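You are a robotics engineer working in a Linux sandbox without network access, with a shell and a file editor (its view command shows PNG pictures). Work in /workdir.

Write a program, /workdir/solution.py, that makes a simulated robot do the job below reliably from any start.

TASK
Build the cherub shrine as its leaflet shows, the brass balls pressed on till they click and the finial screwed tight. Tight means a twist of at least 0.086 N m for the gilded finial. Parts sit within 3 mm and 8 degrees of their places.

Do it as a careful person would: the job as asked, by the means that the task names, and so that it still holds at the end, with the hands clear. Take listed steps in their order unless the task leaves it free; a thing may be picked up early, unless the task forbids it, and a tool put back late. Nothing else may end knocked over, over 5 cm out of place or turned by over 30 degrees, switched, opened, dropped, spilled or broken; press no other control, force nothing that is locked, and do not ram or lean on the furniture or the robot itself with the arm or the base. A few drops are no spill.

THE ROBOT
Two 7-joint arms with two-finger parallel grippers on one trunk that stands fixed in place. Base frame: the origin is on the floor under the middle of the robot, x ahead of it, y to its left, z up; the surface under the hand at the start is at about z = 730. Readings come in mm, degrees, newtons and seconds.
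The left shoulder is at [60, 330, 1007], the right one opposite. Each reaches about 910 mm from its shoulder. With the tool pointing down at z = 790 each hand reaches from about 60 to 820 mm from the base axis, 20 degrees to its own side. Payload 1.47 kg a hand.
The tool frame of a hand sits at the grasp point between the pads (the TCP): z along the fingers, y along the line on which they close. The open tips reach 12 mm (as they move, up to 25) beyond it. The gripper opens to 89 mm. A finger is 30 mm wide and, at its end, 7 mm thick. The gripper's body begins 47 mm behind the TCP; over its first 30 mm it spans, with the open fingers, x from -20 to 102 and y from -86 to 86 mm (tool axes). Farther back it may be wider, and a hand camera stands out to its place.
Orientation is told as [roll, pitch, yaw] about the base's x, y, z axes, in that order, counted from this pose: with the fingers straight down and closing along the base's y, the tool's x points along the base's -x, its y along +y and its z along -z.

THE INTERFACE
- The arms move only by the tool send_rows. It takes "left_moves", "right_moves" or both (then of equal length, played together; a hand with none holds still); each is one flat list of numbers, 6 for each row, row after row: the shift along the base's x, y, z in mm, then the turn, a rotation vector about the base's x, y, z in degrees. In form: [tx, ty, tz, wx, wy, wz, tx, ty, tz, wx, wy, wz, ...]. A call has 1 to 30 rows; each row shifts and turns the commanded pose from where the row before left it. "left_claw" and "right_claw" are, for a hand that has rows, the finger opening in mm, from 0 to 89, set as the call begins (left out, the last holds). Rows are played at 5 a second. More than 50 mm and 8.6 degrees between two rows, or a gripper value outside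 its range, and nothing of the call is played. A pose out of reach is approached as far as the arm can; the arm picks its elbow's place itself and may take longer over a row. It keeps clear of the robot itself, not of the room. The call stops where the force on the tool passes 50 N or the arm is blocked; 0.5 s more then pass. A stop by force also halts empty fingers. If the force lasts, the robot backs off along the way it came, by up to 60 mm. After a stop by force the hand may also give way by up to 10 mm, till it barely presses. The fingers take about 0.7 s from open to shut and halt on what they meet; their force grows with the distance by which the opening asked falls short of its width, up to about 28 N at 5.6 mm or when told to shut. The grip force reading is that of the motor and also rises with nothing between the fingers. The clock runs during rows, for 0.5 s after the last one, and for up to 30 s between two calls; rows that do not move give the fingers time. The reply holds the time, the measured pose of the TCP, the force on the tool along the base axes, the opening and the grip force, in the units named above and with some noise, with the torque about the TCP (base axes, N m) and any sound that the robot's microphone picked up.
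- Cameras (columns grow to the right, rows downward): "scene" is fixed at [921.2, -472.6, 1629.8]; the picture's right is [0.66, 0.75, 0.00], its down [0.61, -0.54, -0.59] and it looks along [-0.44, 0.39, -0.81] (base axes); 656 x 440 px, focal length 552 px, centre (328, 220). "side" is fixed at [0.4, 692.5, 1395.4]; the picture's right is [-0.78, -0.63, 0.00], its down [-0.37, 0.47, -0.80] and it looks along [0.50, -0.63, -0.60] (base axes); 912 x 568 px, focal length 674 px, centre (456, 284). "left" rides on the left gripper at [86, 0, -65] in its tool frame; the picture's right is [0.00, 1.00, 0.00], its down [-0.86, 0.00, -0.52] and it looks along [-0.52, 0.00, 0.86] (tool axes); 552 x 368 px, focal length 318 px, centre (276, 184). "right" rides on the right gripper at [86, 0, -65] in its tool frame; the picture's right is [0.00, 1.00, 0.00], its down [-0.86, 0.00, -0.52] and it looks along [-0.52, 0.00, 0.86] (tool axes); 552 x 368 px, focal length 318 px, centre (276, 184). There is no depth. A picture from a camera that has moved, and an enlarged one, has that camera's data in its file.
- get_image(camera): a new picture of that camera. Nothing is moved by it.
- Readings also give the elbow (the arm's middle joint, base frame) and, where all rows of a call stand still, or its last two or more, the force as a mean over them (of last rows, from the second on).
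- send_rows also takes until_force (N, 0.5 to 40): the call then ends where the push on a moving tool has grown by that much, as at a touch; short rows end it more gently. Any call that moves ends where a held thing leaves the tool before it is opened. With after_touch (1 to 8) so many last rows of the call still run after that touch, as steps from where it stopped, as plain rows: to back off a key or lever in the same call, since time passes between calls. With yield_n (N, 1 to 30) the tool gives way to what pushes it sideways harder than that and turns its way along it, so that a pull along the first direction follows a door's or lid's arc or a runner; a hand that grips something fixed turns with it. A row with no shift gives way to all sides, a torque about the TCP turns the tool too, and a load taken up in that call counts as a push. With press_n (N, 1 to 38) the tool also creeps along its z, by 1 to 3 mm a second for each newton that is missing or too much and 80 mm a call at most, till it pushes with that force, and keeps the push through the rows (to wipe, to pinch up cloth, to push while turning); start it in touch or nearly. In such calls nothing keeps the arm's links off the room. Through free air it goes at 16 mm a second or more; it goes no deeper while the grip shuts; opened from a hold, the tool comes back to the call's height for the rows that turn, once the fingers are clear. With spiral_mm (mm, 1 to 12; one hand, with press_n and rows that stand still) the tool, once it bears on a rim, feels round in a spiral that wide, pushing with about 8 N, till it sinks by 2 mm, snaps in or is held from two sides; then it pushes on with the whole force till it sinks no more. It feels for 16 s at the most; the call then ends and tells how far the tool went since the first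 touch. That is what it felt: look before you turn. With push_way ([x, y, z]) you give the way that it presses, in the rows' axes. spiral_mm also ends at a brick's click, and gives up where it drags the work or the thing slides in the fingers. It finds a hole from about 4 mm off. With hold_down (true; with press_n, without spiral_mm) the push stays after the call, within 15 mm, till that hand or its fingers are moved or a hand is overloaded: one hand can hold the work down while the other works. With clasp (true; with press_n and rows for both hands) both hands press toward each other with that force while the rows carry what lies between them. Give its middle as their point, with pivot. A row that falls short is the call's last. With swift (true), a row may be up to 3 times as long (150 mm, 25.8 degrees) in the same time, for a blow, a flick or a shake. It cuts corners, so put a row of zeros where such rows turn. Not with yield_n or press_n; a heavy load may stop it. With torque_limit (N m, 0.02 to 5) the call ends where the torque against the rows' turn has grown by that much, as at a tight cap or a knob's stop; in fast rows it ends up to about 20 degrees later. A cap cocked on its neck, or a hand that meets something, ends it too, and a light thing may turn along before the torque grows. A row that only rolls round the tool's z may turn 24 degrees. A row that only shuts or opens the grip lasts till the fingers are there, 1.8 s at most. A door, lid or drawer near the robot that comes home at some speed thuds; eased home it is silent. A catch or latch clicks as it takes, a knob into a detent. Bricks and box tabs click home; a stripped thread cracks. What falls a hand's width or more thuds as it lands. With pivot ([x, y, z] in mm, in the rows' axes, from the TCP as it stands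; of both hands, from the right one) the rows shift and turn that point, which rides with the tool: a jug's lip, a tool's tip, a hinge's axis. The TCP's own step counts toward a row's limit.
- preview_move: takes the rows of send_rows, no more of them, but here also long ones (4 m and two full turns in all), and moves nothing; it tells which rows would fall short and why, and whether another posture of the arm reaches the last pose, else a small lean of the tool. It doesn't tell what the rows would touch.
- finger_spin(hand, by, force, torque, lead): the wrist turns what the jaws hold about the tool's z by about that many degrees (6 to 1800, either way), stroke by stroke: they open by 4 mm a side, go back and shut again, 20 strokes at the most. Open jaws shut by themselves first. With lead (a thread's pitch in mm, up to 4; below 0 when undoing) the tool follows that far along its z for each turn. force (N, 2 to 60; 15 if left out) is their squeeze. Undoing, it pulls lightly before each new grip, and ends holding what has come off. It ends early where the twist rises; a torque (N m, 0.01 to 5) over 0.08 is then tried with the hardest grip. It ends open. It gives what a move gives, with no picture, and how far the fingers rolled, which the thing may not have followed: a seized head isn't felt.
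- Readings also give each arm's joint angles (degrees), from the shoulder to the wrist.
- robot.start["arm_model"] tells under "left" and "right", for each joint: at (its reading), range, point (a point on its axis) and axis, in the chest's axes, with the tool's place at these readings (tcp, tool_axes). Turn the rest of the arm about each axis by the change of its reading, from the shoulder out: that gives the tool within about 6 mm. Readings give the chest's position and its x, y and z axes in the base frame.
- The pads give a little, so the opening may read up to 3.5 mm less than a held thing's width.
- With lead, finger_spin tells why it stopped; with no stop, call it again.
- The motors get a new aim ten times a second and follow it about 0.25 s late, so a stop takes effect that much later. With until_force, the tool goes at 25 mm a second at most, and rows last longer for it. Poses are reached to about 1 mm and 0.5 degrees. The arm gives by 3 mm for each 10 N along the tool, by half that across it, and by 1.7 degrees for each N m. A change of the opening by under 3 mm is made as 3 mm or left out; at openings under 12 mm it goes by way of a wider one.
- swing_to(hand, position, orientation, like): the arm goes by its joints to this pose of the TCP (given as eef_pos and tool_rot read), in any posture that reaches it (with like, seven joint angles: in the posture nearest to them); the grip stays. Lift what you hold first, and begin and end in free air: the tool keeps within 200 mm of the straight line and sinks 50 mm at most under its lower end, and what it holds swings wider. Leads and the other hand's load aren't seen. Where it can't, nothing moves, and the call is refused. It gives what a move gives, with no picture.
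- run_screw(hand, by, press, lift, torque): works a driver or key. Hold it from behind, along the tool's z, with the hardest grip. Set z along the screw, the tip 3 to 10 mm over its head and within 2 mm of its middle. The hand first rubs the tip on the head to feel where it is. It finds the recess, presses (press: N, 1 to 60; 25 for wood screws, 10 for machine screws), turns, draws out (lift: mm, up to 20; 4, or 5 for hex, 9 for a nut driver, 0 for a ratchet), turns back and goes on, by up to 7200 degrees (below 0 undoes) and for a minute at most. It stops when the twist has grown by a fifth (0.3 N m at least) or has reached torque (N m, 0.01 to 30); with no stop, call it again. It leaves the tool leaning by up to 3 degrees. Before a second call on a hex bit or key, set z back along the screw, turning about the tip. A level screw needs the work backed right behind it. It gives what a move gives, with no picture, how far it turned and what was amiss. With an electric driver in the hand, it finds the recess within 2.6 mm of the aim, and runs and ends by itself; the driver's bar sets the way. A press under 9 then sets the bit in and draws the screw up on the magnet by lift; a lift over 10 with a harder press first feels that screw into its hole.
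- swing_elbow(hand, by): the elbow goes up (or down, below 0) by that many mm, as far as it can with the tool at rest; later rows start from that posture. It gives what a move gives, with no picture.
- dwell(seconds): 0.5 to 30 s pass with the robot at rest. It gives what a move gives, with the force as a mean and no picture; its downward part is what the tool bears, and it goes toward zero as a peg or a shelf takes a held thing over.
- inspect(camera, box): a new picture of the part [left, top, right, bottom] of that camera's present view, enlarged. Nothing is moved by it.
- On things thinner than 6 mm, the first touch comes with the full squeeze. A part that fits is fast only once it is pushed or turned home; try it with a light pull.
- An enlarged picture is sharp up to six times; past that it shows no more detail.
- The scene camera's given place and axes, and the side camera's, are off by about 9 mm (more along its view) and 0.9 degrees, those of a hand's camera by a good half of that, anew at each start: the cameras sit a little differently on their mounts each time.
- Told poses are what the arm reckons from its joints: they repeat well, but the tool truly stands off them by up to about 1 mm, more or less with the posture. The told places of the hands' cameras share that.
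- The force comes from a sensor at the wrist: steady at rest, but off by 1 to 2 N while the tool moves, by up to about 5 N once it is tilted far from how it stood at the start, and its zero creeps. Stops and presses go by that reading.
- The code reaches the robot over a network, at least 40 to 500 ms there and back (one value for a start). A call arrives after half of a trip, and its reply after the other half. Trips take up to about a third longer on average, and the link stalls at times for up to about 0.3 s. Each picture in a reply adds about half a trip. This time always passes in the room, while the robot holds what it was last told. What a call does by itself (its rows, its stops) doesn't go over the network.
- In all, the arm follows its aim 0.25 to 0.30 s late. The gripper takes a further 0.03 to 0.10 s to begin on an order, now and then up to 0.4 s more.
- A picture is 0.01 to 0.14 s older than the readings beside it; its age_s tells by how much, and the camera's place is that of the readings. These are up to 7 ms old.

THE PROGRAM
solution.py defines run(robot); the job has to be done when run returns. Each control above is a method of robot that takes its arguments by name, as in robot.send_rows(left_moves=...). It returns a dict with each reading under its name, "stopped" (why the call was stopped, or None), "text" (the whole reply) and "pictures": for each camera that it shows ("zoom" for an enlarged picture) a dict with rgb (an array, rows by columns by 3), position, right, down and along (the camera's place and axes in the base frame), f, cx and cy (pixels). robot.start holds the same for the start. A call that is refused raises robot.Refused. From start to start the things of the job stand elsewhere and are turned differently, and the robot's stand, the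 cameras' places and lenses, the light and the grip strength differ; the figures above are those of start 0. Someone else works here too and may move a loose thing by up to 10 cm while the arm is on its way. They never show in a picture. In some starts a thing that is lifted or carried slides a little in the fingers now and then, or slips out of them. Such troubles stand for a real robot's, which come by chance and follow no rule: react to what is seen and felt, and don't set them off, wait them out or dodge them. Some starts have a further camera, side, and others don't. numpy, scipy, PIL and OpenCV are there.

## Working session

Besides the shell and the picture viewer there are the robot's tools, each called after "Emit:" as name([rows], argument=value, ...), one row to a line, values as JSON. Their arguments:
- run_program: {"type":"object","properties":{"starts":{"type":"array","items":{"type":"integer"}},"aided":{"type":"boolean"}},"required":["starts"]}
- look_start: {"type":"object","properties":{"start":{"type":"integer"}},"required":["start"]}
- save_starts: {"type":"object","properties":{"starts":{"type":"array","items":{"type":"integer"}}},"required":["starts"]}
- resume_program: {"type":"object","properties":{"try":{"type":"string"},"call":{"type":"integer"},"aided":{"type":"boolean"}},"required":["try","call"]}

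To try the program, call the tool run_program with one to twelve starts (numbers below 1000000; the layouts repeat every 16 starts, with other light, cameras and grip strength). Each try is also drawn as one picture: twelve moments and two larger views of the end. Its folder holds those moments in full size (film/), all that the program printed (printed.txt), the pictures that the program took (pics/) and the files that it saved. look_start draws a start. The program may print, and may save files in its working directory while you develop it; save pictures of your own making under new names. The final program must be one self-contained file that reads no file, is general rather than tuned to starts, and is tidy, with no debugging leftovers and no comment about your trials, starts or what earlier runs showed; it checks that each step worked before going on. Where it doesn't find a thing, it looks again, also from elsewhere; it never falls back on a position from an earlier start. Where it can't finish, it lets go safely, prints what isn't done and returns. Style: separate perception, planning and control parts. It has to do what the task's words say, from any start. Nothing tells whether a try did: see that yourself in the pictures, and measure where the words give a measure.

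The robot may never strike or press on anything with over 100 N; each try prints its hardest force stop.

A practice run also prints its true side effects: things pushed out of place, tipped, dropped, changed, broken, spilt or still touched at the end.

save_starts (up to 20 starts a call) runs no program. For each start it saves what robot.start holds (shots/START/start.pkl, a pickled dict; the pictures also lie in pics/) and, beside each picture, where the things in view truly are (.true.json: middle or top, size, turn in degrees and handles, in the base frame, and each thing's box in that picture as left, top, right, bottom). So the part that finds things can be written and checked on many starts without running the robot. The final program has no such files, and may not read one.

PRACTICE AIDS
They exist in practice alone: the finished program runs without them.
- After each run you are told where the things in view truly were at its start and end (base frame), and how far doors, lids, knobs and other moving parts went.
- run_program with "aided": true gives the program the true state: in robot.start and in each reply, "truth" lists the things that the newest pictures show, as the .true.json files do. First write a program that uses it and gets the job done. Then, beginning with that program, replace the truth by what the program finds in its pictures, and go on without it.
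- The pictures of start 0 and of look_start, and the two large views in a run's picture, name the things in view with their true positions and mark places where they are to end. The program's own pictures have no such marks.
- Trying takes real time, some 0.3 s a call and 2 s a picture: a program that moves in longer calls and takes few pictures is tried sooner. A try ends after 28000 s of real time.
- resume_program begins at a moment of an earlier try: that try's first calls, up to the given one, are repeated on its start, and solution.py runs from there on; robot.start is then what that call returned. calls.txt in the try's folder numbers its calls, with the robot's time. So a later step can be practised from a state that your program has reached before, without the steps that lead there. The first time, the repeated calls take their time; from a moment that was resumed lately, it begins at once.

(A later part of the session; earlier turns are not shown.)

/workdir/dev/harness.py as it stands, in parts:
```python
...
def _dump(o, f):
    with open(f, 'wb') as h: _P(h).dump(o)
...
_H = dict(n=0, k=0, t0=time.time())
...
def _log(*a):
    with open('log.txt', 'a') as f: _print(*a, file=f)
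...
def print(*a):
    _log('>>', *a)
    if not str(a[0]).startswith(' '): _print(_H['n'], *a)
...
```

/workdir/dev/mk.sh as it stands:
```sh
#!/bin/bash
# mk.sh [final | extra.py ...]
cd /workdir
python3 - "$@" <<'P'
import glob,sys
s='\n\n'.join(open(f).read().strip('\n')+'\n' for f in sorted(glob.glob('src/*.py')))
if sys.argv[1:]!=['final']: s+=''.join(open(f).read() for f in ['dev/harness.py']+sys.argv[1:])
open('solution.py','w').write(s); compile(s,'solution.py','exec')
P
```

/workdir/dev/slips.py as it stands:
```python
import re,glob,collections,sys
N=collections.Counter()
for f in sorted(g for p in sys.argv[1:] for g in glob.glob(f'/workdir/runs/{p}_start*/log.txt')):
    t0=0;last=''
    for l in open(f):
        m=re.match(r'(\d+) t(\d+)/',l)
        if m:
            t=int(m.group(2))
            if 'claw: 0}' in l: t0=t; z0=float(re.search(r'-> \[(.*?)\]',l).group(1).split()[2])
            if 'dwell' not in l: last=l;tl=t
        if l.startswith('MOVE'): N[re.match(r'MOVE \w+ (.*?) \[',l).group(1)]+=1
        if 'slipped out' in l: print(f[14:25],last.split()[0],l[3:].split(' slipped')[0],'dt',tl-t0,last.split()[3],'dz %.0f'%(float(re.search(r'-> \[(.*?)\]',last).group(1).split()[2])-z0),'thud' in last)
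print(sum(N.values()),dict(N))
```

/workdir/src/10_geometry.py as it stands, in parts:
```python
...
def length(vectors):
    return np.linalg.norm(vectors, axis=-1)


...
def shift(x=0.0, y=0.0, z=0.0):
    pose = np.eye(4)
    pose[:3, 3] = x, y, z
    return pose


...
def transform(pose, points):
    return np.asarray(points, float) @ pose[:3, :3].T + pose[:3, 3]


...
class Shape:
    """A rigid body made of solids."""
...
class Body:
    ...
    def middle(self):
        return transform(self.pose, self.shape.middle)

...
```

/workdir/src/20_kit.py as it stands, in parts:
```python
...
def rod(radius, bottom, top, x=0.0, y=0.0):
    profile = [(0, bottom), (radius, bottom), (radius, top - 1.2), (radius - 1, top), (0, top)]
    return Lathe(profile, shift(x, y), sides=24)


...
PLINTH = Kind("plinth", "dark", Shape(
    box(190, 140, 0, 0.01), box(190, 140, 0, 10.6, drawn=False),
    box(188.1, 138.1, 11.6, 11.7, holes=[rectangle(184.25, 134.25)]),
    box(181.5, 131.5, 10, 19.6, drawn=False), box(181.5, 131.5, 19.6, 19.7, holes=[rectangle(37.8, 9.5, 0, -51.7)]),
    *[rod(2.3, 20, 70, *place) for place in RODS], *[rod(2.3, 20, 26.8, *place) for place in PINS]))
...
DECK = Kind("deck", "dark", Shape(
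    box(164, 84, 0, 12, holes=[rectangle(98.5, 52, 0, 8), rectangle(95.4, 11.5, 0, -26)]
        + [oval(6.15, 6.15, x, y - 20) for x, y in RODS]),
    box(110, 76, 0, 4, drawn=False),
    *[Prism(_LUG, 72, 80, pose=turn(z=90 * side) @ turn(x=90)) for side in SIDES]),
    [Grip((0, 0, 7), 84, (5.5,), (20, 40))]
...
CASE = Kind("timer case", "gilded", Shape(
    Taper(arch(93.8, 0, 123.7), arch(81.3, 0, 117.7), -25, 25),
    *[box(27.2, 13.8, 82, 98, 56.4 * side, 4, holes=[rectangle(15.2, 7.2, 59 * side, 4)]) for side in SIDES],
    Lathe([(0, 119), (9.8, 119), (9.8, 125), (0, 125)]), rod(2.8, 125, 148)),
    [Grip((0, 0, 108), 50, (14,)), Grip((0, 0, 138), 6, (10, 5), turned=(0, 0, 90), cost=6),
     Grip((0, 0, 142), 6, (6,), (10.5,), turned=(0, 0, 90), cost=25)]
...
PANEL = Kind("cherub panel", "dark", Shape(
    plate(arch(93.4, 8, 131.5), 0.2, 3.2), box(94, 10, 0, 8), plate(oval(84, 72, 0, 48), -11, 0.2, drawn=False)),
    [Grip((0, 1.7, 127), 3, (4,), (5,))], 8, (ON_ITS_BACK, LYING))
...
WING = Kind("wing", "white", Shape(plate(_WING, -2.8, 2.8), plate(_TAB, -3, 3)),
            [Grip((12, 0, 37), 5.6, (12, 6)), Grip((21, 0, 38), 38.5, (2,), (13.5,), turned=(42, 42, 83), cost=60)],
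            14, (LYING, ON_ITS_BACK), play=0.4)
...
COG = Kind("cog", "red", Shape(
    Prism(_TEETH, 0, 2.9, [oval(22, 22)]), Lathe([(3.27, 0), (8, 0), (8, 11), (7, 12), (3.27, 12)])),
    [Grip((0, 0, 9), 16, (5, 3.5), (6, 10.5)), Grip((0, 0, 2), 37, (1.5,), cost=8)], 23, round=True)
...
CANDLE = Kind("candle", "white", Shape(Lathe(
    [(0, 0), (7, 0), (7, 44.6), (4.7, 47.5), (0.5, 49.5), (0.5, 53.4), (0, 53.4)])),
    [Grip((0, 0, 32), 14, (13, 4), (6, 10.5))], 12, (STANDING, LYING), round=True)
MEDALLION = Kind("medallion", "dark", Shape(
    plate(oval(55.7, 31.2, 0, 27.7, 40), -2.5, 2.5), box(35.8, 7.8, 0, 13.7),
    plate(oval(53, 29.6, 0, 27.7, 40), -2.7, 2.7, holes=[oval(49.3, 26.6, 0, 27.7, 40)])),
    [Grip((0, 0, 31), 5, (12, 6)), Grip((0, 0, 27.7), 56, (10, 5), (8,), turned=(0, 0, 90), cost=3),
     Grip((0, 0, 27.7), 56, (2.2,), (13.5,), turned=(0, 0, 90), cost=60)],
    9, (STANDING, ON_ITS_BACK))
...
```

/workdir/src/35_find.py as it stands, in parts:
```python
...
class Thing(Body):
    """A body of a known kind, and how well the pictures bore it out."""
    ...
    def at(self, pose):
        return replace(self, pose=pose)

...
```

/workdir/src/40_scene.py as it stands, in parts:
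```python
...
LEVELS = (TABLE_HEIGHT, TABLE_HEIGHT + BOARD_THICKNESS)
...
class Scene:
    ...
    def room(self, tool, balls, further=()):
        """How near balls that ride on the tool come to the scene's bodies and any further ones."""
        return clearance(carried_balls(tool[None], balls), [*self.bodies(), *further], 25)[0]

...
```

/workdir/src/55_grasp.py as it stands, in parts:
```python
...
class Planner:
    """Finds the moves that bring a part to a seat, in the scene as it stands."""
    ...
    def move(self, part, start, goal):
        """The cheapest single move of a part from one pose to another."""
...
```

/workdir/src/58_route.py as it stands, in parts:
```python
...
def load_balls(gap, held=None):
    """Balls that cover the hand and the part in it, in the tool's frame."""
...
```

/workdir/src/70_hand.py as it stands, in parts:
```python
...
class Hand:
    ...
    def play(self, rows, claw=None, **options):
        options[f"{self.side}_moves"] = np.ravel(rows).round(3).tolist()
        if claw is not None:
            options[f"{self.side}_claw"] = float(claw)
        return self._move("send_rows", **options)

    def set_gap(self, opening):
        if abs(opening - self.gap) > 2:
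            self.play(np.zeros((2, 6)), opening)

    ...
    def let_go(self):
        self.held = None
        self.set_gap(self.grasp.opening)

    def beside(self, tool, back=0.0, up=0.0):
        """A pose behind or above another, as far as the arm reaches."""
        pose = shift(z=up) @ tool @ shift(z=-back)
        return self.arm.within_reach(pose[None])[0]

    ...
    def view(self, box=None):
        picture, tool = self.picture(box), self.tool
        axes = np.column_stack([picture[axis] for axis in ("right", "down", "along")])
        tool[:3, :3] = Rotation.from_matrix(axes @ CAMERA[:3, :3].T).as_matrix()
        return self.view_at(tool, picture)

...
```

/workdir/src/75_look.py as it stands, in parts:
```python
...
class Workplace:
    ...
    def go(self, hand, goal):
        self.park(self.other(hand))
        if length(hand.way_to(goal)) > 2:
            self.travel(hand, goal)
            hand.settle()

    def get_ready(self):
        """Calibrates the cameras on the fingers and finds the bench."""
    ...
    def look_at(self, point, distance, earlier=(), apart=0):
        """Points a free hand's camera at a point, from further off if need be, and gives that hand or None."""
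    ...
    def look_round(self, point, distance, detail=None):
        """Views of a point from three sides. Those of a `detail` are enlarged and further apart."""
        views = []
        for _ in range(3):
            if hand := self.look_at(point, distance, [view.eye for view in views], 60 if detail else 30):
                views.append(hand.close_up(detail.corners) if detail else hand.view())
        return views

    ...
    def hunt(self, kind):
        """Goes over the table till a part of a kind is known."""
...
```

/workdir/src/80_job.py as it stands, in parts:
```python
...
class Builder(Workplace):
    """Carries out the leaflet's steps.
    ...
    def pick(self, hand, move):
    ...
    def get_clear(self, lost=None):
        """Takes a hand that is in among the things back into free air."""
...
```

```bash
cd /workdir/dev; sed -i "s/    t0=0;last=''/    t0=z0=0;last=''/" slips.py; python3 slips.py 027 037 042
```

```text
027_start41 146 Step 4: the leg dt 232 swing_to dz 871 False
027_start42 323 Step 9: the ball dt 495 send_rows dz 813 False
027_start42 399 Step 10: the timer case dt 622 swing_to dz 938 False
027_start42 416 Step 10: the timer case dt 653 send_rows dz 903 False
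027_start46 161 Step 5: the deck dt 249 swing_to dz 926 True
027_start47 76 Step 1: the leg dt 84 swing_to dz 848 False
037_start58 279 Step 9: the ball dt 405 send_rows dz 784 False
037_start58 360 Step 10: the timer case dt 544 swing_to dz 940 False
042_start68 195 Step 5: the deck dt 289 send_rows dz 791 False
042_start68 428 Step 11: the cherub panel dt 643 swing_to dz 994 True
042_start73 423 Step 14: the cog dt 743 swing_to dz 886 False
042_start73 444 Step 14: the cog dt 776 swing_to dz 817 False
042_start73 654 Step 20: the medallion dt 1312 swing_to dz 830 False
042_start73 702 Step 20: the medallion dt 1404 swing_to dz 927 False
614 {'leg': 147, 'deck': 32, 'ball': 141, 'timer case': 45, 'cherub panel': 25, 'wing': 43, 'cog': 22, 'finial': 45, 'cup': 46, 'candle': 44, 'medallion': 24}
```

```bash
cd /workdir/dev
cat > x3.py <<'E'

def _resume(robot):
    b = Builder(robot); b.get_ready(); b.hunt(PLINTH)
    rng = np.random.default_rng(int(abs(robot.start['left_eef_pos'][0]*1000+robot.start['pictures']['left']['rgb'].sum())))
    sc = b.scene; names = {WING:'wing', MEDALLION:'medallion', PANEL:'panel', DECK:'deck', CASE:'case', COG:'cog', CANDLE:'little candle'}
    b.missing = lambda kinds: []
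    os.makedirs('drops', exist_ok=True)
    for n, kind in enumerate((WING, MEDALLION, PANEL, WING, COG, CANDLE, DECK, CASE)):
        try:
            part = next(t for t in sc.loose if t.kind is kind and t.support != 2)
            pl = Planner(sc, list(b.hands)); move = pl.move(part, part, part)
            if np.isinf(move.cost): continue
            h = b.hands[move.arm]; b.pick(h, move)
            a = rng.uniform(0, 6.28)
            if rng.random() < .7: p = transform(sc.shrine[0].pose, (100*np.cos(a), 80*np.sin(a), 0))
            else: p = transform(sc.board.pose, (rng.uniform(-40, 130), rng.uniform(-330, -130), 0))
            tool = h.tool
            for up in range(int(rng.uniform(0, 120)), 400, 30):
                goal = h.beside(shift(*(p - h.part.middle)[:2], up) @ tool)
                if sc.room(goal, load_balls(h.gap, h.held)) > 25: break
            b.go(h, goal); lost = h.part; h.held = None
            h.play([[12*np.cos(3*a), 12*np.sin(3*a), 3, 0, 0, 0]]*3, h.gap + 5 if h.gap < 84 else 89); h.set_gap(0); h.set_gap(8)
            centre = np.r_[lost.middle[:2], LEVELS[1] + 0.5 * lost.shape.radius]
            T = []; views = []
            for _ in range(3):
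                if hh := b.look_at(centre, 306 + 1.5 * lost.shape.radius, [v.eye for v in views], 30): views.append(hh.view()); T += _H['truth'] or []
            T = [t for t in T if names[kind] in t['name'] and 'centre' in t and all(length(t['centre'] - o.middle) > 8 for o in sc.loose if o.kind is kind)]
            true = min(T, key=lambda t: length(t['centre'] - centre), default=None); close = []
            before = copy.copy(sc); before.loose = list(sc.loose)
            if true and true['centre'][2] > 700:
                r = lost.shape.radius * .8; lo, hi = true['foot_top_z']; c = true['centre']
                close = b.look_round(np.array(c), 150 + 2 * r, lost.at(shift(*c - lost.middle) @ lost.pose))
                sc.loose.append(Thing(Shape(rod(r * .8, lo - c[2], hi - c[2])), shift(*c), kind, 2))
            _log('DROP', kind.name, true)
            _dump((before, lost, views, close, true), f'drops/{n}.pkl')
        except Setback as e:
            print(kind.name, e)
            for h in b.hands.values():
                if h.held: h.let_go()
            try: b.get_clear()
            except Setback: pass
E
sed -i 's/def f(\*a, \*\*k):\n        os.makedirs/&/' harness.py; ./mk.sh dev/x3.py
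```

```text
(no output)
```

Emit:
run_program(starts=[16,17,18,20,22,23,25,28], aided=true)

```text
start 16: the program ran to its end; ended at 369 s after 251 calls; force stops 0; side effects: shrine label on the floor; picture: runs/044_start16/film.png
truly, at the start (base frame, mm): black plinth middle [530.0, -47.0, 777.0], turned -27.0 degrees; turned leg middle [350.0, -2.0, 757.0], turned -106.0 degrees; turned leg middle [401.0, 126.0, 757.0], turned 95.0 degrees; turned leg middle [485.0, 315.0, 757.0], turned 76.0 degrees; turned leg middle [287.0, 326.0, 740.0], turned 85.0 degrees; black deck middle [458.0, 214.0, 757.0], turned 164.0 degrees; gilded timer case middle [636.0, 278.0, 816.0], turned -100.0 degrees; cherub panel middle [608.0, -349.0, 807.0], turned -91.0 degrees; resin wing middle [603.0, -221.0, 775.0], turned -91.0 degrees; candle cup middle [565.0, -245.0, 753.0], turned 52.0 degrees; little candle middle [345.0, -230.0, 766.0], turned 93.0 degrees; resin wing middle [533.0, -220.0, 775.0], turned -91.0 degrees; candle cup middle [378.0, -85.0, 753.0], turned -155.0 degrees; little candle middle [519.0, -403.0, 766.0], turned 27.0 degrees; halo cog middle [618.0, 161.0, 748.0], turned 108.0 degrees; oval medallion middle [531.0, -338.0, 764.0], turned -91.0 degrees
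truly, at the end (base frame, mm): black plinth middle [530.0, -47.0, 777.0], turned -27.0 degrees; turned leg middle [350.0, -2.0, 757.0], turned -106.0 degrees; turned leg middle [401.0, 126.0, 757.0], turned 95.0 degrees; turned leg middle [485.0, 315.0, 757.0], turned 76.0 degrees; turned leg middle [287.0, 326.0, 740.0], turned 85.0 degrees; black deck middle [457.0, 214.0, 757.0], turned 164.0 degrees; gilded timer case middle [661.0, 170.0, 766.0], turned -23.0 degrees; cherub panel middle [443.0, -363.0, 819.0], turned -90.0 degrees; resin wing middle [561.0, -305.0, 745.0], turned -149.0 degrees; candle cup middle [565.0, -245.0, 753.0], turned 52.0 degrees; little candle middle [475.0, -54.0, 769.0], turned 97.0 degrees; resin wing middle [682.0, -37.0, 733.0], turned 97.0 degrees; candle cup middle [378.0, -85.0, 753.0], turned -155.0 degrees; little candle middle [519.0, -403.0, 766.0], turned 27.0 degrees; halo cog middle [570.0, -19.0, 768.0], turned 98.0 degrees; oval medallion middle [154.0, -619.0, 22.0], turned -43.0 degrees
93 wing the right arm finds no way
171 wing the right arm finds no way
196 cog the left arm finds no way
216 candle the left arm finds no way
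227 deck the deck slipped out of the fingers
250 timer case the left arm finds no way
calls 251 robot s 368.8 real 433 cpu 29

start 17: the program ran to its end; ended at 473 s after 286 calls; force stops 0; side effects: shrine case is still touched; picture: runs/044_start17/film.png
truly, at the start (base frame, mm): black plinth middle [525.0, 50.0, 777.0], turned -90.0 degrees; turned leg middle [539.0, 387.0, 757.0], turned -4.0 degrees; turned leg middle [440.0, 404.0, 757.0], turned -154.0 degrees; turned leg middle [372.0, 104.0, 757.0], turned -66.0 degrees; turned leg middle [573.0, 212.0, 757.0], turned -30.0 degrees; black deck middle [446.0, 289.0, 757.0], turned 10.0 degrees; gilded timer case middle [634.0, 394.0, 816.0], turned 62.0 degrees; cherub panel middle [617.0, -250.0, 807.0], turned -90.0 degrees; resin wing middle [610.0, -122.0, 775.0], turned -90.0 degrees; candle cup middle [611.0, -346.0, 742.0], turned 98.0 degrees; little candle middle [346.0, -170.0, 766.0], turned -178.0 degrees; resin wing middle [540.0, -122.0, 775.0], turned -90.0 degrees; candle cup middle [391.0, -1.0, 753.0], turned 172.0 degrees; little candle middle [466.0, -137.0, 766.0], turned 149.0 degrees; halo cog middle [632.0, 161.0, 748.0], turned 159.0 degrees; oval medallion middle [540.0, -240.0, 764.0], turned -90.0 degrees
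truly, at the end (base frame, mm): black plinth middle [523.0, 50.0, 777.0], turned -90.0 degrees; turned leg middle [539.0, 387.0, 757.0], turned -4.0 degrees; turned leg middle [440.0, 404.0, 757.0], turned -154.0 degrees; turned leg middle [370.0, 104.0, 757.0], turned -66.0 degrees; turned leg middle [572.0, 211.0, 757.0], turned -30.0 degrees; black deck middle [510.0, -74.0, 774.0], turned 1.0 degrees; gilded timer case middle [218.0, 61.0, 728.0], turned -176.0 degrees; cherub panel middle [377.0, -54.0, 752.0], turned -55.0 degrees; resin wing middle [553.0, -563.0, 757.0], turned 89.0 degrees; candle cup middle [611.0, -346.0, 742.0], turned 98.0 degrees; little candle middle [427.0, 110.0, 749.0], turned -160.0 degrees; resin wing middle [537.0, -180.0, 745.0], turned 171.0 degrees; candle cup middle [347.0, -4.0, 753.0], turned -87.0 degrees; little candle middle [463.0, -137.0, 766.0], turned 148.0 degrees; halo cog middle [583.0, 96.0, 768.0], turned 171.0 degrees; oval medallion middle [473.0, -251.0, 764.0], turned 94.0 degrees
84 wing the left arm finds no way
139 cherub panel the right arm finds no way
195 cog the left arm finds no way
254 deck the left arm finds no way
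calls 286 robot s 472.5 real 529 cpu 28

start 18: the program ran to its end; ended at 482 s after 310 calls; force stops 0; side effects: none; picture: runs/044_start18/film.png
truly, at the start (base frame, mm): black plinth middle [475.0, -100.0, 777.0], turned -90.0 degrees; turned leg middle [342.0, -36.0, 757.0], turned -154.0 degrees; turned leg middle [429.0, 247.0, 757.0], turned -162.0 degrees; turned leg middle [289.0, -44.0, 757.0], turned 175.0 degrees; turned leg middle [309.0, 305.0, 740.0], turned -7.0 degrees; black deck middle [324.0, 97.0, 757.0], turned 175.0 degrees; gilded timer case middle [599.0, 206.0, 816.0], turned 100.0 degrees; cherub panel middle [567.0, -400.0, 807.0], turned -90.0 degrees; resin wing middle [560.0, -272.0, 775.0], turned -90.0 degrees; candle cup middle [448.0, -504.0, 742.0], turned 99.0 degrees; little candle middle [333.0, -378.0, 766.0], turned -18.0 degrees; resin wing middle [490.0, -272.0, 775.0], turned -90.0 degrees; candle cup middle [629.0, -446.0, 742.0], turned 32.0 degrees; little candle middle [341.0, -101.0, 766.0], turned 8.0 degrees; halo cog middle [354.0, 244.0, 748.0], turned 175.0 degrees; oval medallion middle [490.0, -390.0, 764.0], turned -90.0 degrees
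truly, at the end (base frame, mm): black plinth middle [475.0, -100.0, 777.0], turned -90.0 degrees; turned leg middle [314.0, -50.0, 757.0], turned -165.0 degrees; turned leg middle [429.0, 247.0, 757.0], turned -162.0 degrees; turned leg middle [286.0, -61.0, 757.0], turned -179.0 degrees; turned leg middle [309.0, 305.0, 740.0], turned -7.0 degrees; black deck middle [431.0, 63.0, 769.0], turned 166.0 degrees; gilded timer case middle [293.0, 25.0, 778.0], turned -10.0 degrees; cherub panel middle [325.0, -110.0, 759.0], turned -60.0 degrees; resin wing middle [411.0, -693.0, 733.0], turned -100.0 degrees; candle cup middle [448.0, -504.0, 742.0], turned 99.0 degrees; little candle middle [460.0, 15.0, 755.0], turned 24.0 degrees; resin wing middle [401.0, -207.0, 756.0], turned -81.0 degrees; candle cup middle [629.0, -446.0, 742.0], turned 32.0 degrees; little candle middle [292.0, -114.0, 749.0], turned -71.0 degrees; halo cog middle [499.0, 93.0, 748.0], turned 63.0 degrees; oval medallion middle [505.0, -646.0, 734.0], turned -71.0 degrees
156 cherub panel the right arm finds no way
309 timer case the left arm finds no way
calls 310 robot s 481.4 real 502 cpu 31

start 20: the program ran to its end; ended at 327 s after 207 calls; force stops 0; side effects: shrine case on the floor; picture: runs/044_start20/film.png
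truly, at the start (base frame, mm): black plinth middle [620.0, -19.0, 777.0], turned -169.0 degrees; turned leg middle [656.0, 394.0, 741.0], turned 3.0 degrees; turned leg middle [443.0, 237.0, 740.0], turned 90.0 degrees; turned leg middle [601.0, 159.0, 757.0], turned -171.0 degrees; turned leg middle [477.0, 282.0, 757.0], turned 1.0 degrees; black deck middle [591.0, 299.0, 757.0], turned -8.0 degrees; gilded timer case middle [738.0, 199.0, 816.0], turned -1.0 degrees; cherub panel middle [767.0, -300.0, 807.0], turned -90.0 degrees; resin wing middle [760.0, -172.0, 775.0], turned -90.0 degrees; candle cup middle [798.0, -175.0, 753.0], turned -127.0 degrees; little candle middle [630.0, -206.0, 766.0], turned -23.0 degrees; resin wing middle [690.0, -172.0, 775.0], turned -90.0 degrees; candle cup middle [549.0, -411.0, 742.0], turned 100.0 degrees; little candle middle [510.0, -195.0, 766.0], turned 80.0 degrees; halo cog middle [790.0, 90.0, 748.0], turned 83.0 degrees; oval medallion middle [690.0, -290.0, 764.0], turned -90.0 degrees
truly, at the end (base frame, mm): black plinth middle [620.0, -19.0, 777.0], turned -169.0 degrees; turned leg middle [656.0, 394.0, 741.0], turned 3.0 degrees; turned leg middle [443.0, 237.0, 740.0], turned 90.0 degrees; turned leg middle [601.0, 159.0, 757.0], turned -171.0 degrees; turned leg middle [477.0, 282.0, 757.0], turned 1.0 degrees; black deck middle [600.0, 61.0, 775.0], turned -9.0 degrees; gilded timer case middle [374.0, 233.0, 100.0], turned -133.0 degrees; cherub panel middle [712.0, -206.0, 784.0], turned -87.0 degrees; resin wing middle [762.0, -172.0, 775.0], turned -90.0 degrees; candle cup middle [798.0, -175.0, 753.0], turned -127.0 degrees; little candle middle [674.0, -353.0, 749.0], turned -61.0 degrees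; resin wing middle [638.0, -204.0, 745.0], turned -56.0 degrees; candle cup middle [549.0, -411.0, 742.0], turned 100.0 degrees; little candle middle [541.0, -226.0, 749.0], turned -178.0 degrees; halo cog middle [447.0, -9.0, 736.0], turned -6.0 degrees; oval medallion middle [482.0, -265.0, 746.0], turned -59.0 degrees
85 wing the right arm finds no way
105 medallion the right arm finds no way
119 cherub panel the right arm finds no way
126 wing the right hand was held up
165 candle the candle isn't where it was
189 deck the left arm finds no way
206 timer case the left arm finds no way
calls 207 robot s 327.3 real 396 cpu 31

start 22: the program ran to its end; ended at 400 s after 282 calls; force stops 0; side effects: none; picture: runs/044_start22/film.png
truly, at the start (base frame, mm): black plinth middle [525.0, -48.0, 777.0], turned -91.0 degrees; turned leg middle [333.0, 286.0, 757.0], turned 115.0 degrees; turned leg middle [558.0, 356.0, 740.0], turned 177.0 degrees; turned leg middle [347.0, 239.0, 757.0], turned 64.0 degrees; turned leg middle [374.0, -33.0, 757.0], turned 125.0 degrees; black deck middle [483.0, 178.0, 757.0], turned -91.0 degrees; gilded timer case middle [592.0, 182.0, 816.0], turned -107.0 degrees; cherub panel middle [613.0, -349.0, 807.0], turned -91.0 degrees; resin wing middle [608.0, -221.0, 775.0], turned -91.0 degrees; candle cup middle [411.0, -294.0, 753.0], turned -134.0 degrees; little candle middle [626.0, -98.0, 766.0], turned 28.0 degrees; resin wing middle [538.0, -220.0, 775.0], turned -91.0 degrees; candle cup middle [410.0, -219.0, 753.0], turned -13.0 degrees; little candle middle [574.0, -167.0, 766.0], turned 63.0 degrees; halo cog middle [476.0, 315.0, 748.0], turned -142.0 degrees; oval medallion middle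 [536.0, -338.0, 764.0], turned -91.0 degrees
truly, at the end (base frame, mm): black plinth middle [525.0, -48.0, 777.0], turned -91.0 degrees; turned leg middle [333.0, 286.0, 757.0], turned 115.0 degrees; turned leg middle [615.0, 354.0, 741.0], turned -3.0 degrees; turned leg middle [347.0, 239.0, 757.0], turned 64.0 degrees; turned leg middle [374.0, -33.0, 757.0], turned 125.0 degrees; black deck middle [446.0, 38.0, 773.0], turned -88.0 degrees; gilded timer case middle [597.0, 379.0, 773.0], turned 77.0 degrees; cherub panel middle [507.0, -93.0, 805.0], turned -80.0 degrees; resin wing middle [499.0, -344.0, 756.0], turned -117.0 degrees; candle cup middle [411.0, -294.0, 753.0], turned -134.0 degrees; little candle middle [554.0, 5.0, 786.0], turned 22.0 degrees; resin wing middle [408.0, -157.0, 767.0], turned 96.0 degrees; candle cup middle [409.0, -232.0, 753.0], turned -23.0 degrees; little candle middle [574.0, -167.0, 766.0], turned 63.0 degrees; halo cog middle [546.0, 134.0, 748.0], turned 176.0 degrees; oval medallion middle [449.0, -259.0, 746.0], turned -167.0 degrees
142 cherub panel the right arm finds no way
165 wing the right arm finds no way
224 candle the right arm finds no way
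281 timer case the left arm finds no way
calls 282 robot s 399.8 real 446 cpu 31

start 23: the program ran to its end; ended at 400 s after 276 calls; force stops 0; side effects: shrine wing0 on the floor; picture: runs/044_start23/film.png
truly, at the start (base frame, mm): black plinth middle [475.0, -50.0, 777.0], turned -90.0 degrees; turned leg middle [330.0, 239.0, 757.0], turned 88.0 degrees; turned leg middle [564.0, 105.0, 757.0], turned 173.0 degrees; turned leg middle [496.0, 349.0, 740.0], turned -6.0 degrees; turned leg middle [297.0, 96.0, 757.0], turned 22.0 degrees; black deck middle [430.0, 175.0, 757.0], turned -90.0 degrees; gilded timer case middle [573.0, 281.0, 816.0], turned -73.0 degrees; cherub panel middle [567.0, -350.0, 807.0], turned -90.0 degrees; resin wing middle [560.0, -222.0, 775.0], turned -90.0 degrees; candle cup middle [541.0, -451.0, 742.0], turned -177.0 degrees; little candle middle [345.0, -238.0, 766.0], turned 34.0 degrees; resin wing middle [490.0, -222.0, 775.0], turned -90.0 degrees; candle cup middle [368.0, -434.0, 742.0], turned -140.0 degrees; little candle middle [438.0, -453.0, 737.0], turned 0.0 degrees; halo cog middle [590.0, -22.0, 748.0], turned -173.0 degrees; oval medallion middle [490.0, -340.0, 764.0], turned -90.0 degrees
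truly, at the end (base frame, mm): black plinth middle [475.0, -50.0, 777.0], turned -90.0 degrees; turned leg middle [330.0, 239.0, 757.0], turned 88.0 degrees; turned leg middle [564.0, 105.0, 757.0], turned 173.0 degrees; turned leg middle [496.0, 349.0, 740.0], turned -6.0 degrees; turned leg middle [297.0, 96.0, 757.0], turned 22.0 degrees; black deck middle [504.0, 74.0, 798.0], turned -90.0 degrees; gilded timer case middle [449.0, 163.0, 782.0], turned 22.0 degrees; cherub panel middle [473.0, -114.0, 811.0], turned -90.0 degrees; resin wing middle [983.0, 996.0, 3.0], turned 102.0 degrees; candle cup middle [541.0, -451.0, 742.0], turned -177.0 degrees; little candle middle [345.0, -238.0, 766.0], turned 34.0 degrees; resin wing middle [395.0, -122.0, 756.0], turned -85.0 degrees; candle cup middle [368.0, -434.0, 742.0], turned -140.0 degrees; little candle middle [438.0, -453.0, 737.0], turned 0.0 degrees; halo cog middle [357.0, -24.0, 748.0], turned 12.0 degrees; oval medallion middle [480.0, -478.0, 734.0], turned -13.0 degrees
154 cherub panel the right arm finds no way
216 candle the right hand was held up
275 timer case the left arm finds no way
calls 276 robot s 399.7 real 426 cpu 30

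start 25: the program ran to its end; ended at 409 s after 301 calls; force stops 0; side effects: none; picture: runs/044_start25/film.png
truly, at the start (base frame, mm): black plinth middle [475.0, 100.0, 777.0], turned -90.0 degrees; turned leg middle [287.0, 330.0, 757.0], turned 112.0 degrees; turned leg middle [588.0, 251.0, 757.0], turned 100.0 degrees; turned leg middle [374.0, 138.0, 757.0], turned 167.0 degrees; turned leg middle [303.0, 282.0, 757.0], turned -13.0 degrees; black deck middle [430.0, 325.0, 757.0], turned -90.0 degrees; gilded timer case middle [592.0, 445.0, 816.0], turned 135.0 degrees; cherub panel middle [567.0, -200.0, 807.0], turned -90.0 degrees; resin wing middle [560.0, -72.0, 775.0], turned -90.0 degrees; candle cup middle [302.0, -75.0, 753.0], turned -76.0 degrees; little candle middle [586.0, -27.0, 766.0], turned -40.0 degrees; resin wing middle [490.0, -72.0, 775.0], turned -90.0 degrees; candle cup middle [331.0, -208.0, 753.0], turned -112.0 degrees; little candle middle [540.0, -291.0, 754.0], turned 121.0 degrees; halo cog middle [532.0, 322.0, 748.0], turned 119.0 degrees; oval medallion middle [490.0, -190.0, 764.0], turned -90.0 degrees
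truly, at the end (base frame, mm): black plinth middle [475.0, 100.0, 777.0], turned -90.0 degrees; turned leg middle [287.0, 330.0, 757.0], turned 112.0 degrees; turned leg middle [588.0, 251.0, 757.0], turned 100.0 degrees; turned leg middle [374.0, 138.0, 757.0], turned 167.0 degrees; turned leg middle [303.0, 282.0, 757.0], turned -13.0 degrees; black deck middle [490.0, 244.0, 792.0], turned -104.0 degrees; gilded timer case middle [472.0, 55.0, 839.0], turned 173.0 degrees; cherub panel middle [460.0, -271.0, 751.0], turned -105.0 degrees; resin wing middle [524.0, 546.0, 733.0], turned -132.0 degrees; candle cup middle [302.0, -75.0, 753.0], turned -76.0 degrees; little candle middle [586.0, -27.0, 766.0], turned -40.0 degrees; resin wing middle [488.0, 127.0, 765.0], turned 136.0 degrees; candle cup middle [331.0, -208.0, 753.0], turned -112.0 degrees; little candle middle [540.0, -136.0, 749.0], turned 86.0 degrees; oval medallion middle [394.0, -117.0, 746.0], turned -5.0 degrees; brass ball middle [324.0, -309.0, 739.0], turned 146.0 degrees
117 medallion the left arm finds no way
300 timer case the left arm finds no way
calls 301 robot s 409.1 real 412 cpu 30

start 28: the program ran to its end; ended at 511 s after 297 calls; force stops 0; side effects: none; picture: runs/044_start28/film.png
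truly, at the start (base frame, mm): black plinth middle [448.0, 87.0, 777.0], turned -5.0 degrees; turned leg middle [349.0, 365.0, 757.0], turned -173.0 degrees; turned leg middle [327.0, 278.0, 757.0], turned 174.0 degrees; turned leg middle [288.0, 210.0, 740.0], turned -86.0 degrees; turned leg middle [409.0, 303.0, 757.0], turned -117.0 degrees; black deck middle [480.0, 325.0, 757.0], turned -90.0 degrees; gilded timer case middle [657.0, 385.0, 816.0], turned 145.0 degrees; cherub panel middle [617.0, -200.0, 807.0], turned -90.0 degrees; resin wing middle [610.0, -72.0, 775.0], turned -90.0 degrees; candle cup middle [377.0, -168.0, 753.0], turned -142.0 degrees; little candle middle [606.0, -300.0, 737.0], turned 180.0 degrees; resin wing middle [540.0, -72.0, 775.0], turned -90.0 degrees; candle cup middle [551.0, -313.0, 742.0], turned -176.0 degrees; little candle middle [607.0, -9.0, 766.0], turned -117.0 degrees; halo cog middle [603.0, 265.0, 748.0], turned -78.0 degrees; oval medallion middle [540.0, -190.0, 764.0], turned -90.0 degrees
truly, at the end (base frame, mm): black plinth middle [448.0, 87.0, 777.0], turned -5.0 degrees; turned leg middle [348.0, 367.0, 757.0], turned -172.0 degrees; turned leg middle [292.0, 286.0, 741.0], turned 90.0 degrees; turned leg middle [292.0, 260.0, 740.0], turned 73.0 degrees; turned leg middle [384.0, 333.0, 753.0], turned -144.0 degrees; black deck middle [311.0, 217.0, 744.0], turned -150.0 degrees; gilded timer case middle [406.0, 344.0, 773.0], turned -114.0 degrees; cherub panel middle [477.0, -208.0, 807.0], turned -91.0 degrees; resin wing middle [518.0, 175.0, 745.0], turned -117.0 degrees; candle cup middle [377.0, -168.0, 753.0], turned -142.0 degrees; little candle middle [420.0, -93.0, 749.0], turned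 -68.0 degrees; resin wing middle [492.0, -152.0, 756.0], turned -90.0 degrees; candle cup middle [551.0, -313.0, 742.0], turned -176.0 degrees; little candle middle [607.0, -9.0, 766.0], turned -117.0 degrees; halo cog middle [495.0, -15.0, 748.0], turned 54.0 degrees; oval medallion middle [308.0, -412.0, 734.0], turned -151.0 degrees
86 wing the left arm finds no way
138 cherub panel the right arm finds no way
calls 297 robot s 509.9 real 515 cpu 30
```

```bash
cd /workdir; ls; ls runs | tail -30; df -h . | tail -1; wc -l src/*.py; cat dev/mk.sh; cat dev/harness.py
```

```text
bak
dev
pics
runs
shots
solution.py
src
start0
037_start53
037_start55
037_start57
037_start58
037_start59
037_start61
037_start63
038_start50
039_start63
040_start63
041_start55
042_start64
042_start65
042_start66
042_start67
042_start68
042_start69
042_start70
042_start71
042_start72
042_start73
043_start72
044_start16
044_start17
044_start18
044_start20
044_start22
044_start23
044_start25
044_start28
/dev/vda        252G   30G   52G  36% /
    15 src/00_head.py
   284 src/10_geometry.py
   230 src/20_kit.py
   172 src/30_fit.py
   245 src/35_find.py
   213 src/40_scene.py
   149 src/50_arm.py
   235 src/55_grasp.py
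   103 src/58_route.py
   203 src/70_hand.py
   172 src/75_look.py
   356 src/80_job.py
  2377 total
#!/bin/bash
# mk.sh [final | extra.py ...]
cd /workdir
python3 - "$@" <<'P'
import glob,sys
s='\n\n'.join(open(f).read().strip('\n')+'\n' for f in sorted(glob.glob('src/*.py')))
if sys.argv[1:]!=['final']: s+=''.join(open(f).read() for f in ['dev/harness.py']+sys.argv[1:])
open('solution.py','w').write(s); compile(s,'solution.py','exec')
P

# ======================= development harness (not part of the final program) =======================
import pickle, time, os, traceback, functools, io
np.set_printoptions(precision=2, suppress=True, linewidth=200)
def _vec(T): return np.r_[T[:3,3], turn_between(np.eye(4), T)]
class _P(pickle.Pickler):
    def persistent_id(self, o):
        if isinstance(o, _Proxy): return 'ROBOT'
        if isinstance(o, Grasp): return next(f'grasps_of({_IDS[id(k)]})[{grasps_of(k).index(o)}]' for k in {s.kind for s in STEPS} if any(o.width == g.width for g in k.grips) and o in grasps_of(k))
        return _IDS.get(id(o))
class _U(pickle.Unpickler):
    def persistent_load(self, k): return _H.get('robot') if k == 'ROBOT' else eval(k, globals())
def _dump(o, f):
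    with open(f, 'wb') as h: _P(h).dump(o)
def _load(f): return _U(open(f, 'rb')).load()
_H = dict(n=0, k=0, t0=time.time())
_IDS = {}
for _n, _o in list(globals().items()):
    if isinstance(_o, (Kind, Shape)) or isinstance(_o, type) and _o.__module__ == Kind.__module__: _IDS[id(_o)] = _n
    if isinstance(_o, Kind): _IDS[id(_o.shape)] = _n + '.shape'
for _n, _o in enumerate(STEPS): _IDS[id(_o)] = f'STEPS[{_n}]'
def _log(*a):
    with open('log.txt', 'a') as f: _print(*a, file=f)
import builtins; _print = builtins.print
def print(*a):
    _log('>>', *a)
    if not str(a[0]).startswith(' '): _print(_H['n'], *a)
def _track(r):
    for t in r.get('truth') or []:
        if 'centre' not in t: continue
        known = _H.setdefault('seen', {}).setdefault(t['name'], []); m = np.array(t['centre'])
        if all(length(m - k) > 8 for k in known):
            known.append(m); _log('  TRUE', t['name'], m, t.get('yaw'), t.get('tilt'), len(known))
    _H['truth'] = r.get('truth')
class _Proxy:
    def __init__(s, r): _track(r.start); s.r = r; s.start = r.start; s.Refused = r.Refused
    def __getattr__(s, name):
        def f(**k):
            side = k.get('hand') or k.get('camera') or ('left' if 'left_moves' in k else 'right' if 'right_moves' in k else _H.get('side', 'left')); _H['side'] = side
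            d = {a.replace(side + '_', ''): (f"{len(v)//6}x{np.reshape(v, (-1, 6)).sum(0).round(1).tolist()}" if a.endswith('moves') else np.round(v, 1).tolist() if not isinstance(v, (str, bool)) else v) for a, v in k.items() if a not in ('like', 'hand', 'camera')}
            _H['n'] += 1
            try: r = getattr(s.r, name)(**k)
            except s.Refused as e: _log(_H['n'], name, d, 'REFUSED', e); raise
            if side + '_eef_pos' in r:
                extra = ' '.join(l for l in r['text'].split('\n') if not l.startswith(('time_s', 'left_', 'right_', 'chest', 'left joints', 'right joints'))).replace('the force on the tool changed by as much as was asked', 'TOUCH').split('; the commanded pose')[0]
                g = lambda n: str(r.get(side + '_' + n)).replace(', ', ' ')
                _log(_H['n'], 't%.0f/%.0f' % (r['time_s'], time.time() - _H['t0']), side[0], name, '' if name in ('dwell', 'swing_to') else str(d).replace("'", '').replace(', ', ' '), '->', g('eef_pos'), g('tool_rot'), 'F' + g('force'), 'g' + g('finger_gap'), 'T' + g('wrist_torque') if r.get('stopped') or 'press_n' in k else '', extra)
                _H['t'] = r['time_s']
            else: _log(_H['n'], side[0], name, d)
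            if name in ('get_image', 'inspect'): _track(r)
            return r
        return f
def _draw(view, body, hiders, size=(400, 300)):
    im = (255 * (view.rgb / 255.) ** .7).astype(np.uint8)
    uv = view.project(body.corners); lo, hi = np.clip([uv.min(0), uv.max(0)], 0, im.shape[1::-1])
    k = min(np.array(size) / (hi - lo + 30)); o = np.array(size) / 2 - k * (lo + hi) / 2
    im = cv2.warpAffine(im, np.c_[k * np.eye(2), o], size, flags=cv2.INTER_CUBIC)
    t = Trace(body, view, hiders, 500); t.search(body.pose, .25)
    for u, q in zip(np.round(view.project(t.origins) * k + o).astype(int), t.support(body.pose)):
        if 0 <= u[0] < size[0] and 0 <= u[1] < size[1]: im[u[1], u[0]] = (0, 90, 255) if q > .4 else (255, 0, 0)
    return im
def _note(tag, body, result, views, hiders, args):
    _H['k'] += 1; os.makedirs('fits', exist_ok=True); name = f"fits/{_H['n']:04d}_{_H['k']:03d}_{tag}_{body.kind.name.split()[-1]}"
    d = np.r_[transform(result.pose, body.shape.middle) - body.middle, turn_between(body.pose, result.pose)]
    _log('  FIT', name[5:], 'sup %.2f ext %.0f' % (result.support, result.extent), 'moved', d.round(2))
    if views: cv2.imwrite(name + '.png', _draw(views[-1], Body(body.shape, result.pose), hiders)[..., ::-1])
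    _dump(args, name + '.pkl')
_fit, _recognise = fit, recognise
import sys as _sys
def fit(body, views, slack, reach, hiders=(), **k):
    r = _fit(body, views, slack, reach, hiders, **k); who = _sys._getframe(1).f_code.co_name
    if 'robot' in _H and who != 'fitted' and hasattr(body, 'kind'): _note(who, body, r, views, hiders, (body, views, slack, reach, hiders, k, r))
    return r
def recognise(guesses, views, hiders, reach):
    t, r = _recognise(guesses, views, hiders, reach); who = _sys._getframe(1).f_code.co_name
    if 'robot' in _H and who != 'find': _note(who, guesses[0], r, views, hiders, (guesses, views, hiders, reach))
    return t, r
def _wrap(cls, name, before=None, after=None):
    f = getattr(cls, name)
    @functools.wraps(f)
    def g(*a, **k):
        if 'robot' not in _H: return f(*a, **k)
        if before: before(*a, **k)
        t = time.process_time(); r = f(*a, **k)
        if after: after(r, time.process_time() - t, *a, **k)
        return r
    setattr(cls, name, g)
def _ck(tag):
    def f(*a, **k):
        os.makedirs('ck', exist_ok=True); _dump(a, f"ck/{_H['n']:04d}_{tag}.pkl"); _log('CK', _H['n'], tag, *[x.kind.name for x in a if isinstance(x, Step)])
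    return f
def _desc(t): return f"{t.kind.name} {t.middle.round().astype(int).tolist()} up{t.pose[2,2]:.1f} s{t.support:.2f}"
for _n in ('do', 'seat', 'insert', 'screw_on', 'recover', 'check_seat'): _wrap(Builder, _n, _ck(_n))
_wrap(Scene, 'take_stock', _ck('stock'), lambda r, t, s, v, c, rad: _log('STOCK %.1fs' % t, {k.name: n for k, n in s.surplus().items() if n}, '; '.join(_desc(x) for x in s.shrine[:1] + s.loose if length((x.middle - c)[:2]) < rad)))
_wrap(Builder, 'pick', lambda b, h, m: _log('MOVE', m.arm.side, _desc(m.thing), '->', m.goal.middle.round(), 'cost %.1f' % m.cost, 'w', m.grasp.width, 'lean', angle_between(m.pick[:3, 2], -UP).round(), angle_between(m.place[:3, 2], -UP).round()))
_wrap(Builder, 'peck', None, lambda r, t, b, h, home: _log('>> peck', h.held.kind.name, 'IN' if r < ENTERED[h.held.kind] else 'rim', h.way_to(home).round(2)))
_run = run
def run(robot):
    _H['robot'] = robot = _Proxy(robot); t0 = time.time()
    try: (_resume if '_resume' in globals() else _run)(robot)
    except Exception: _print(_H['n'], traceback.format_exc()[-700:]); _log(traceback.format_exc())
    _print('calls', _H['n'], 'robot s', _H.get('t'), 'real %.0f cpu %.0f' % (time.time() - t0, time.process_time()))
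```

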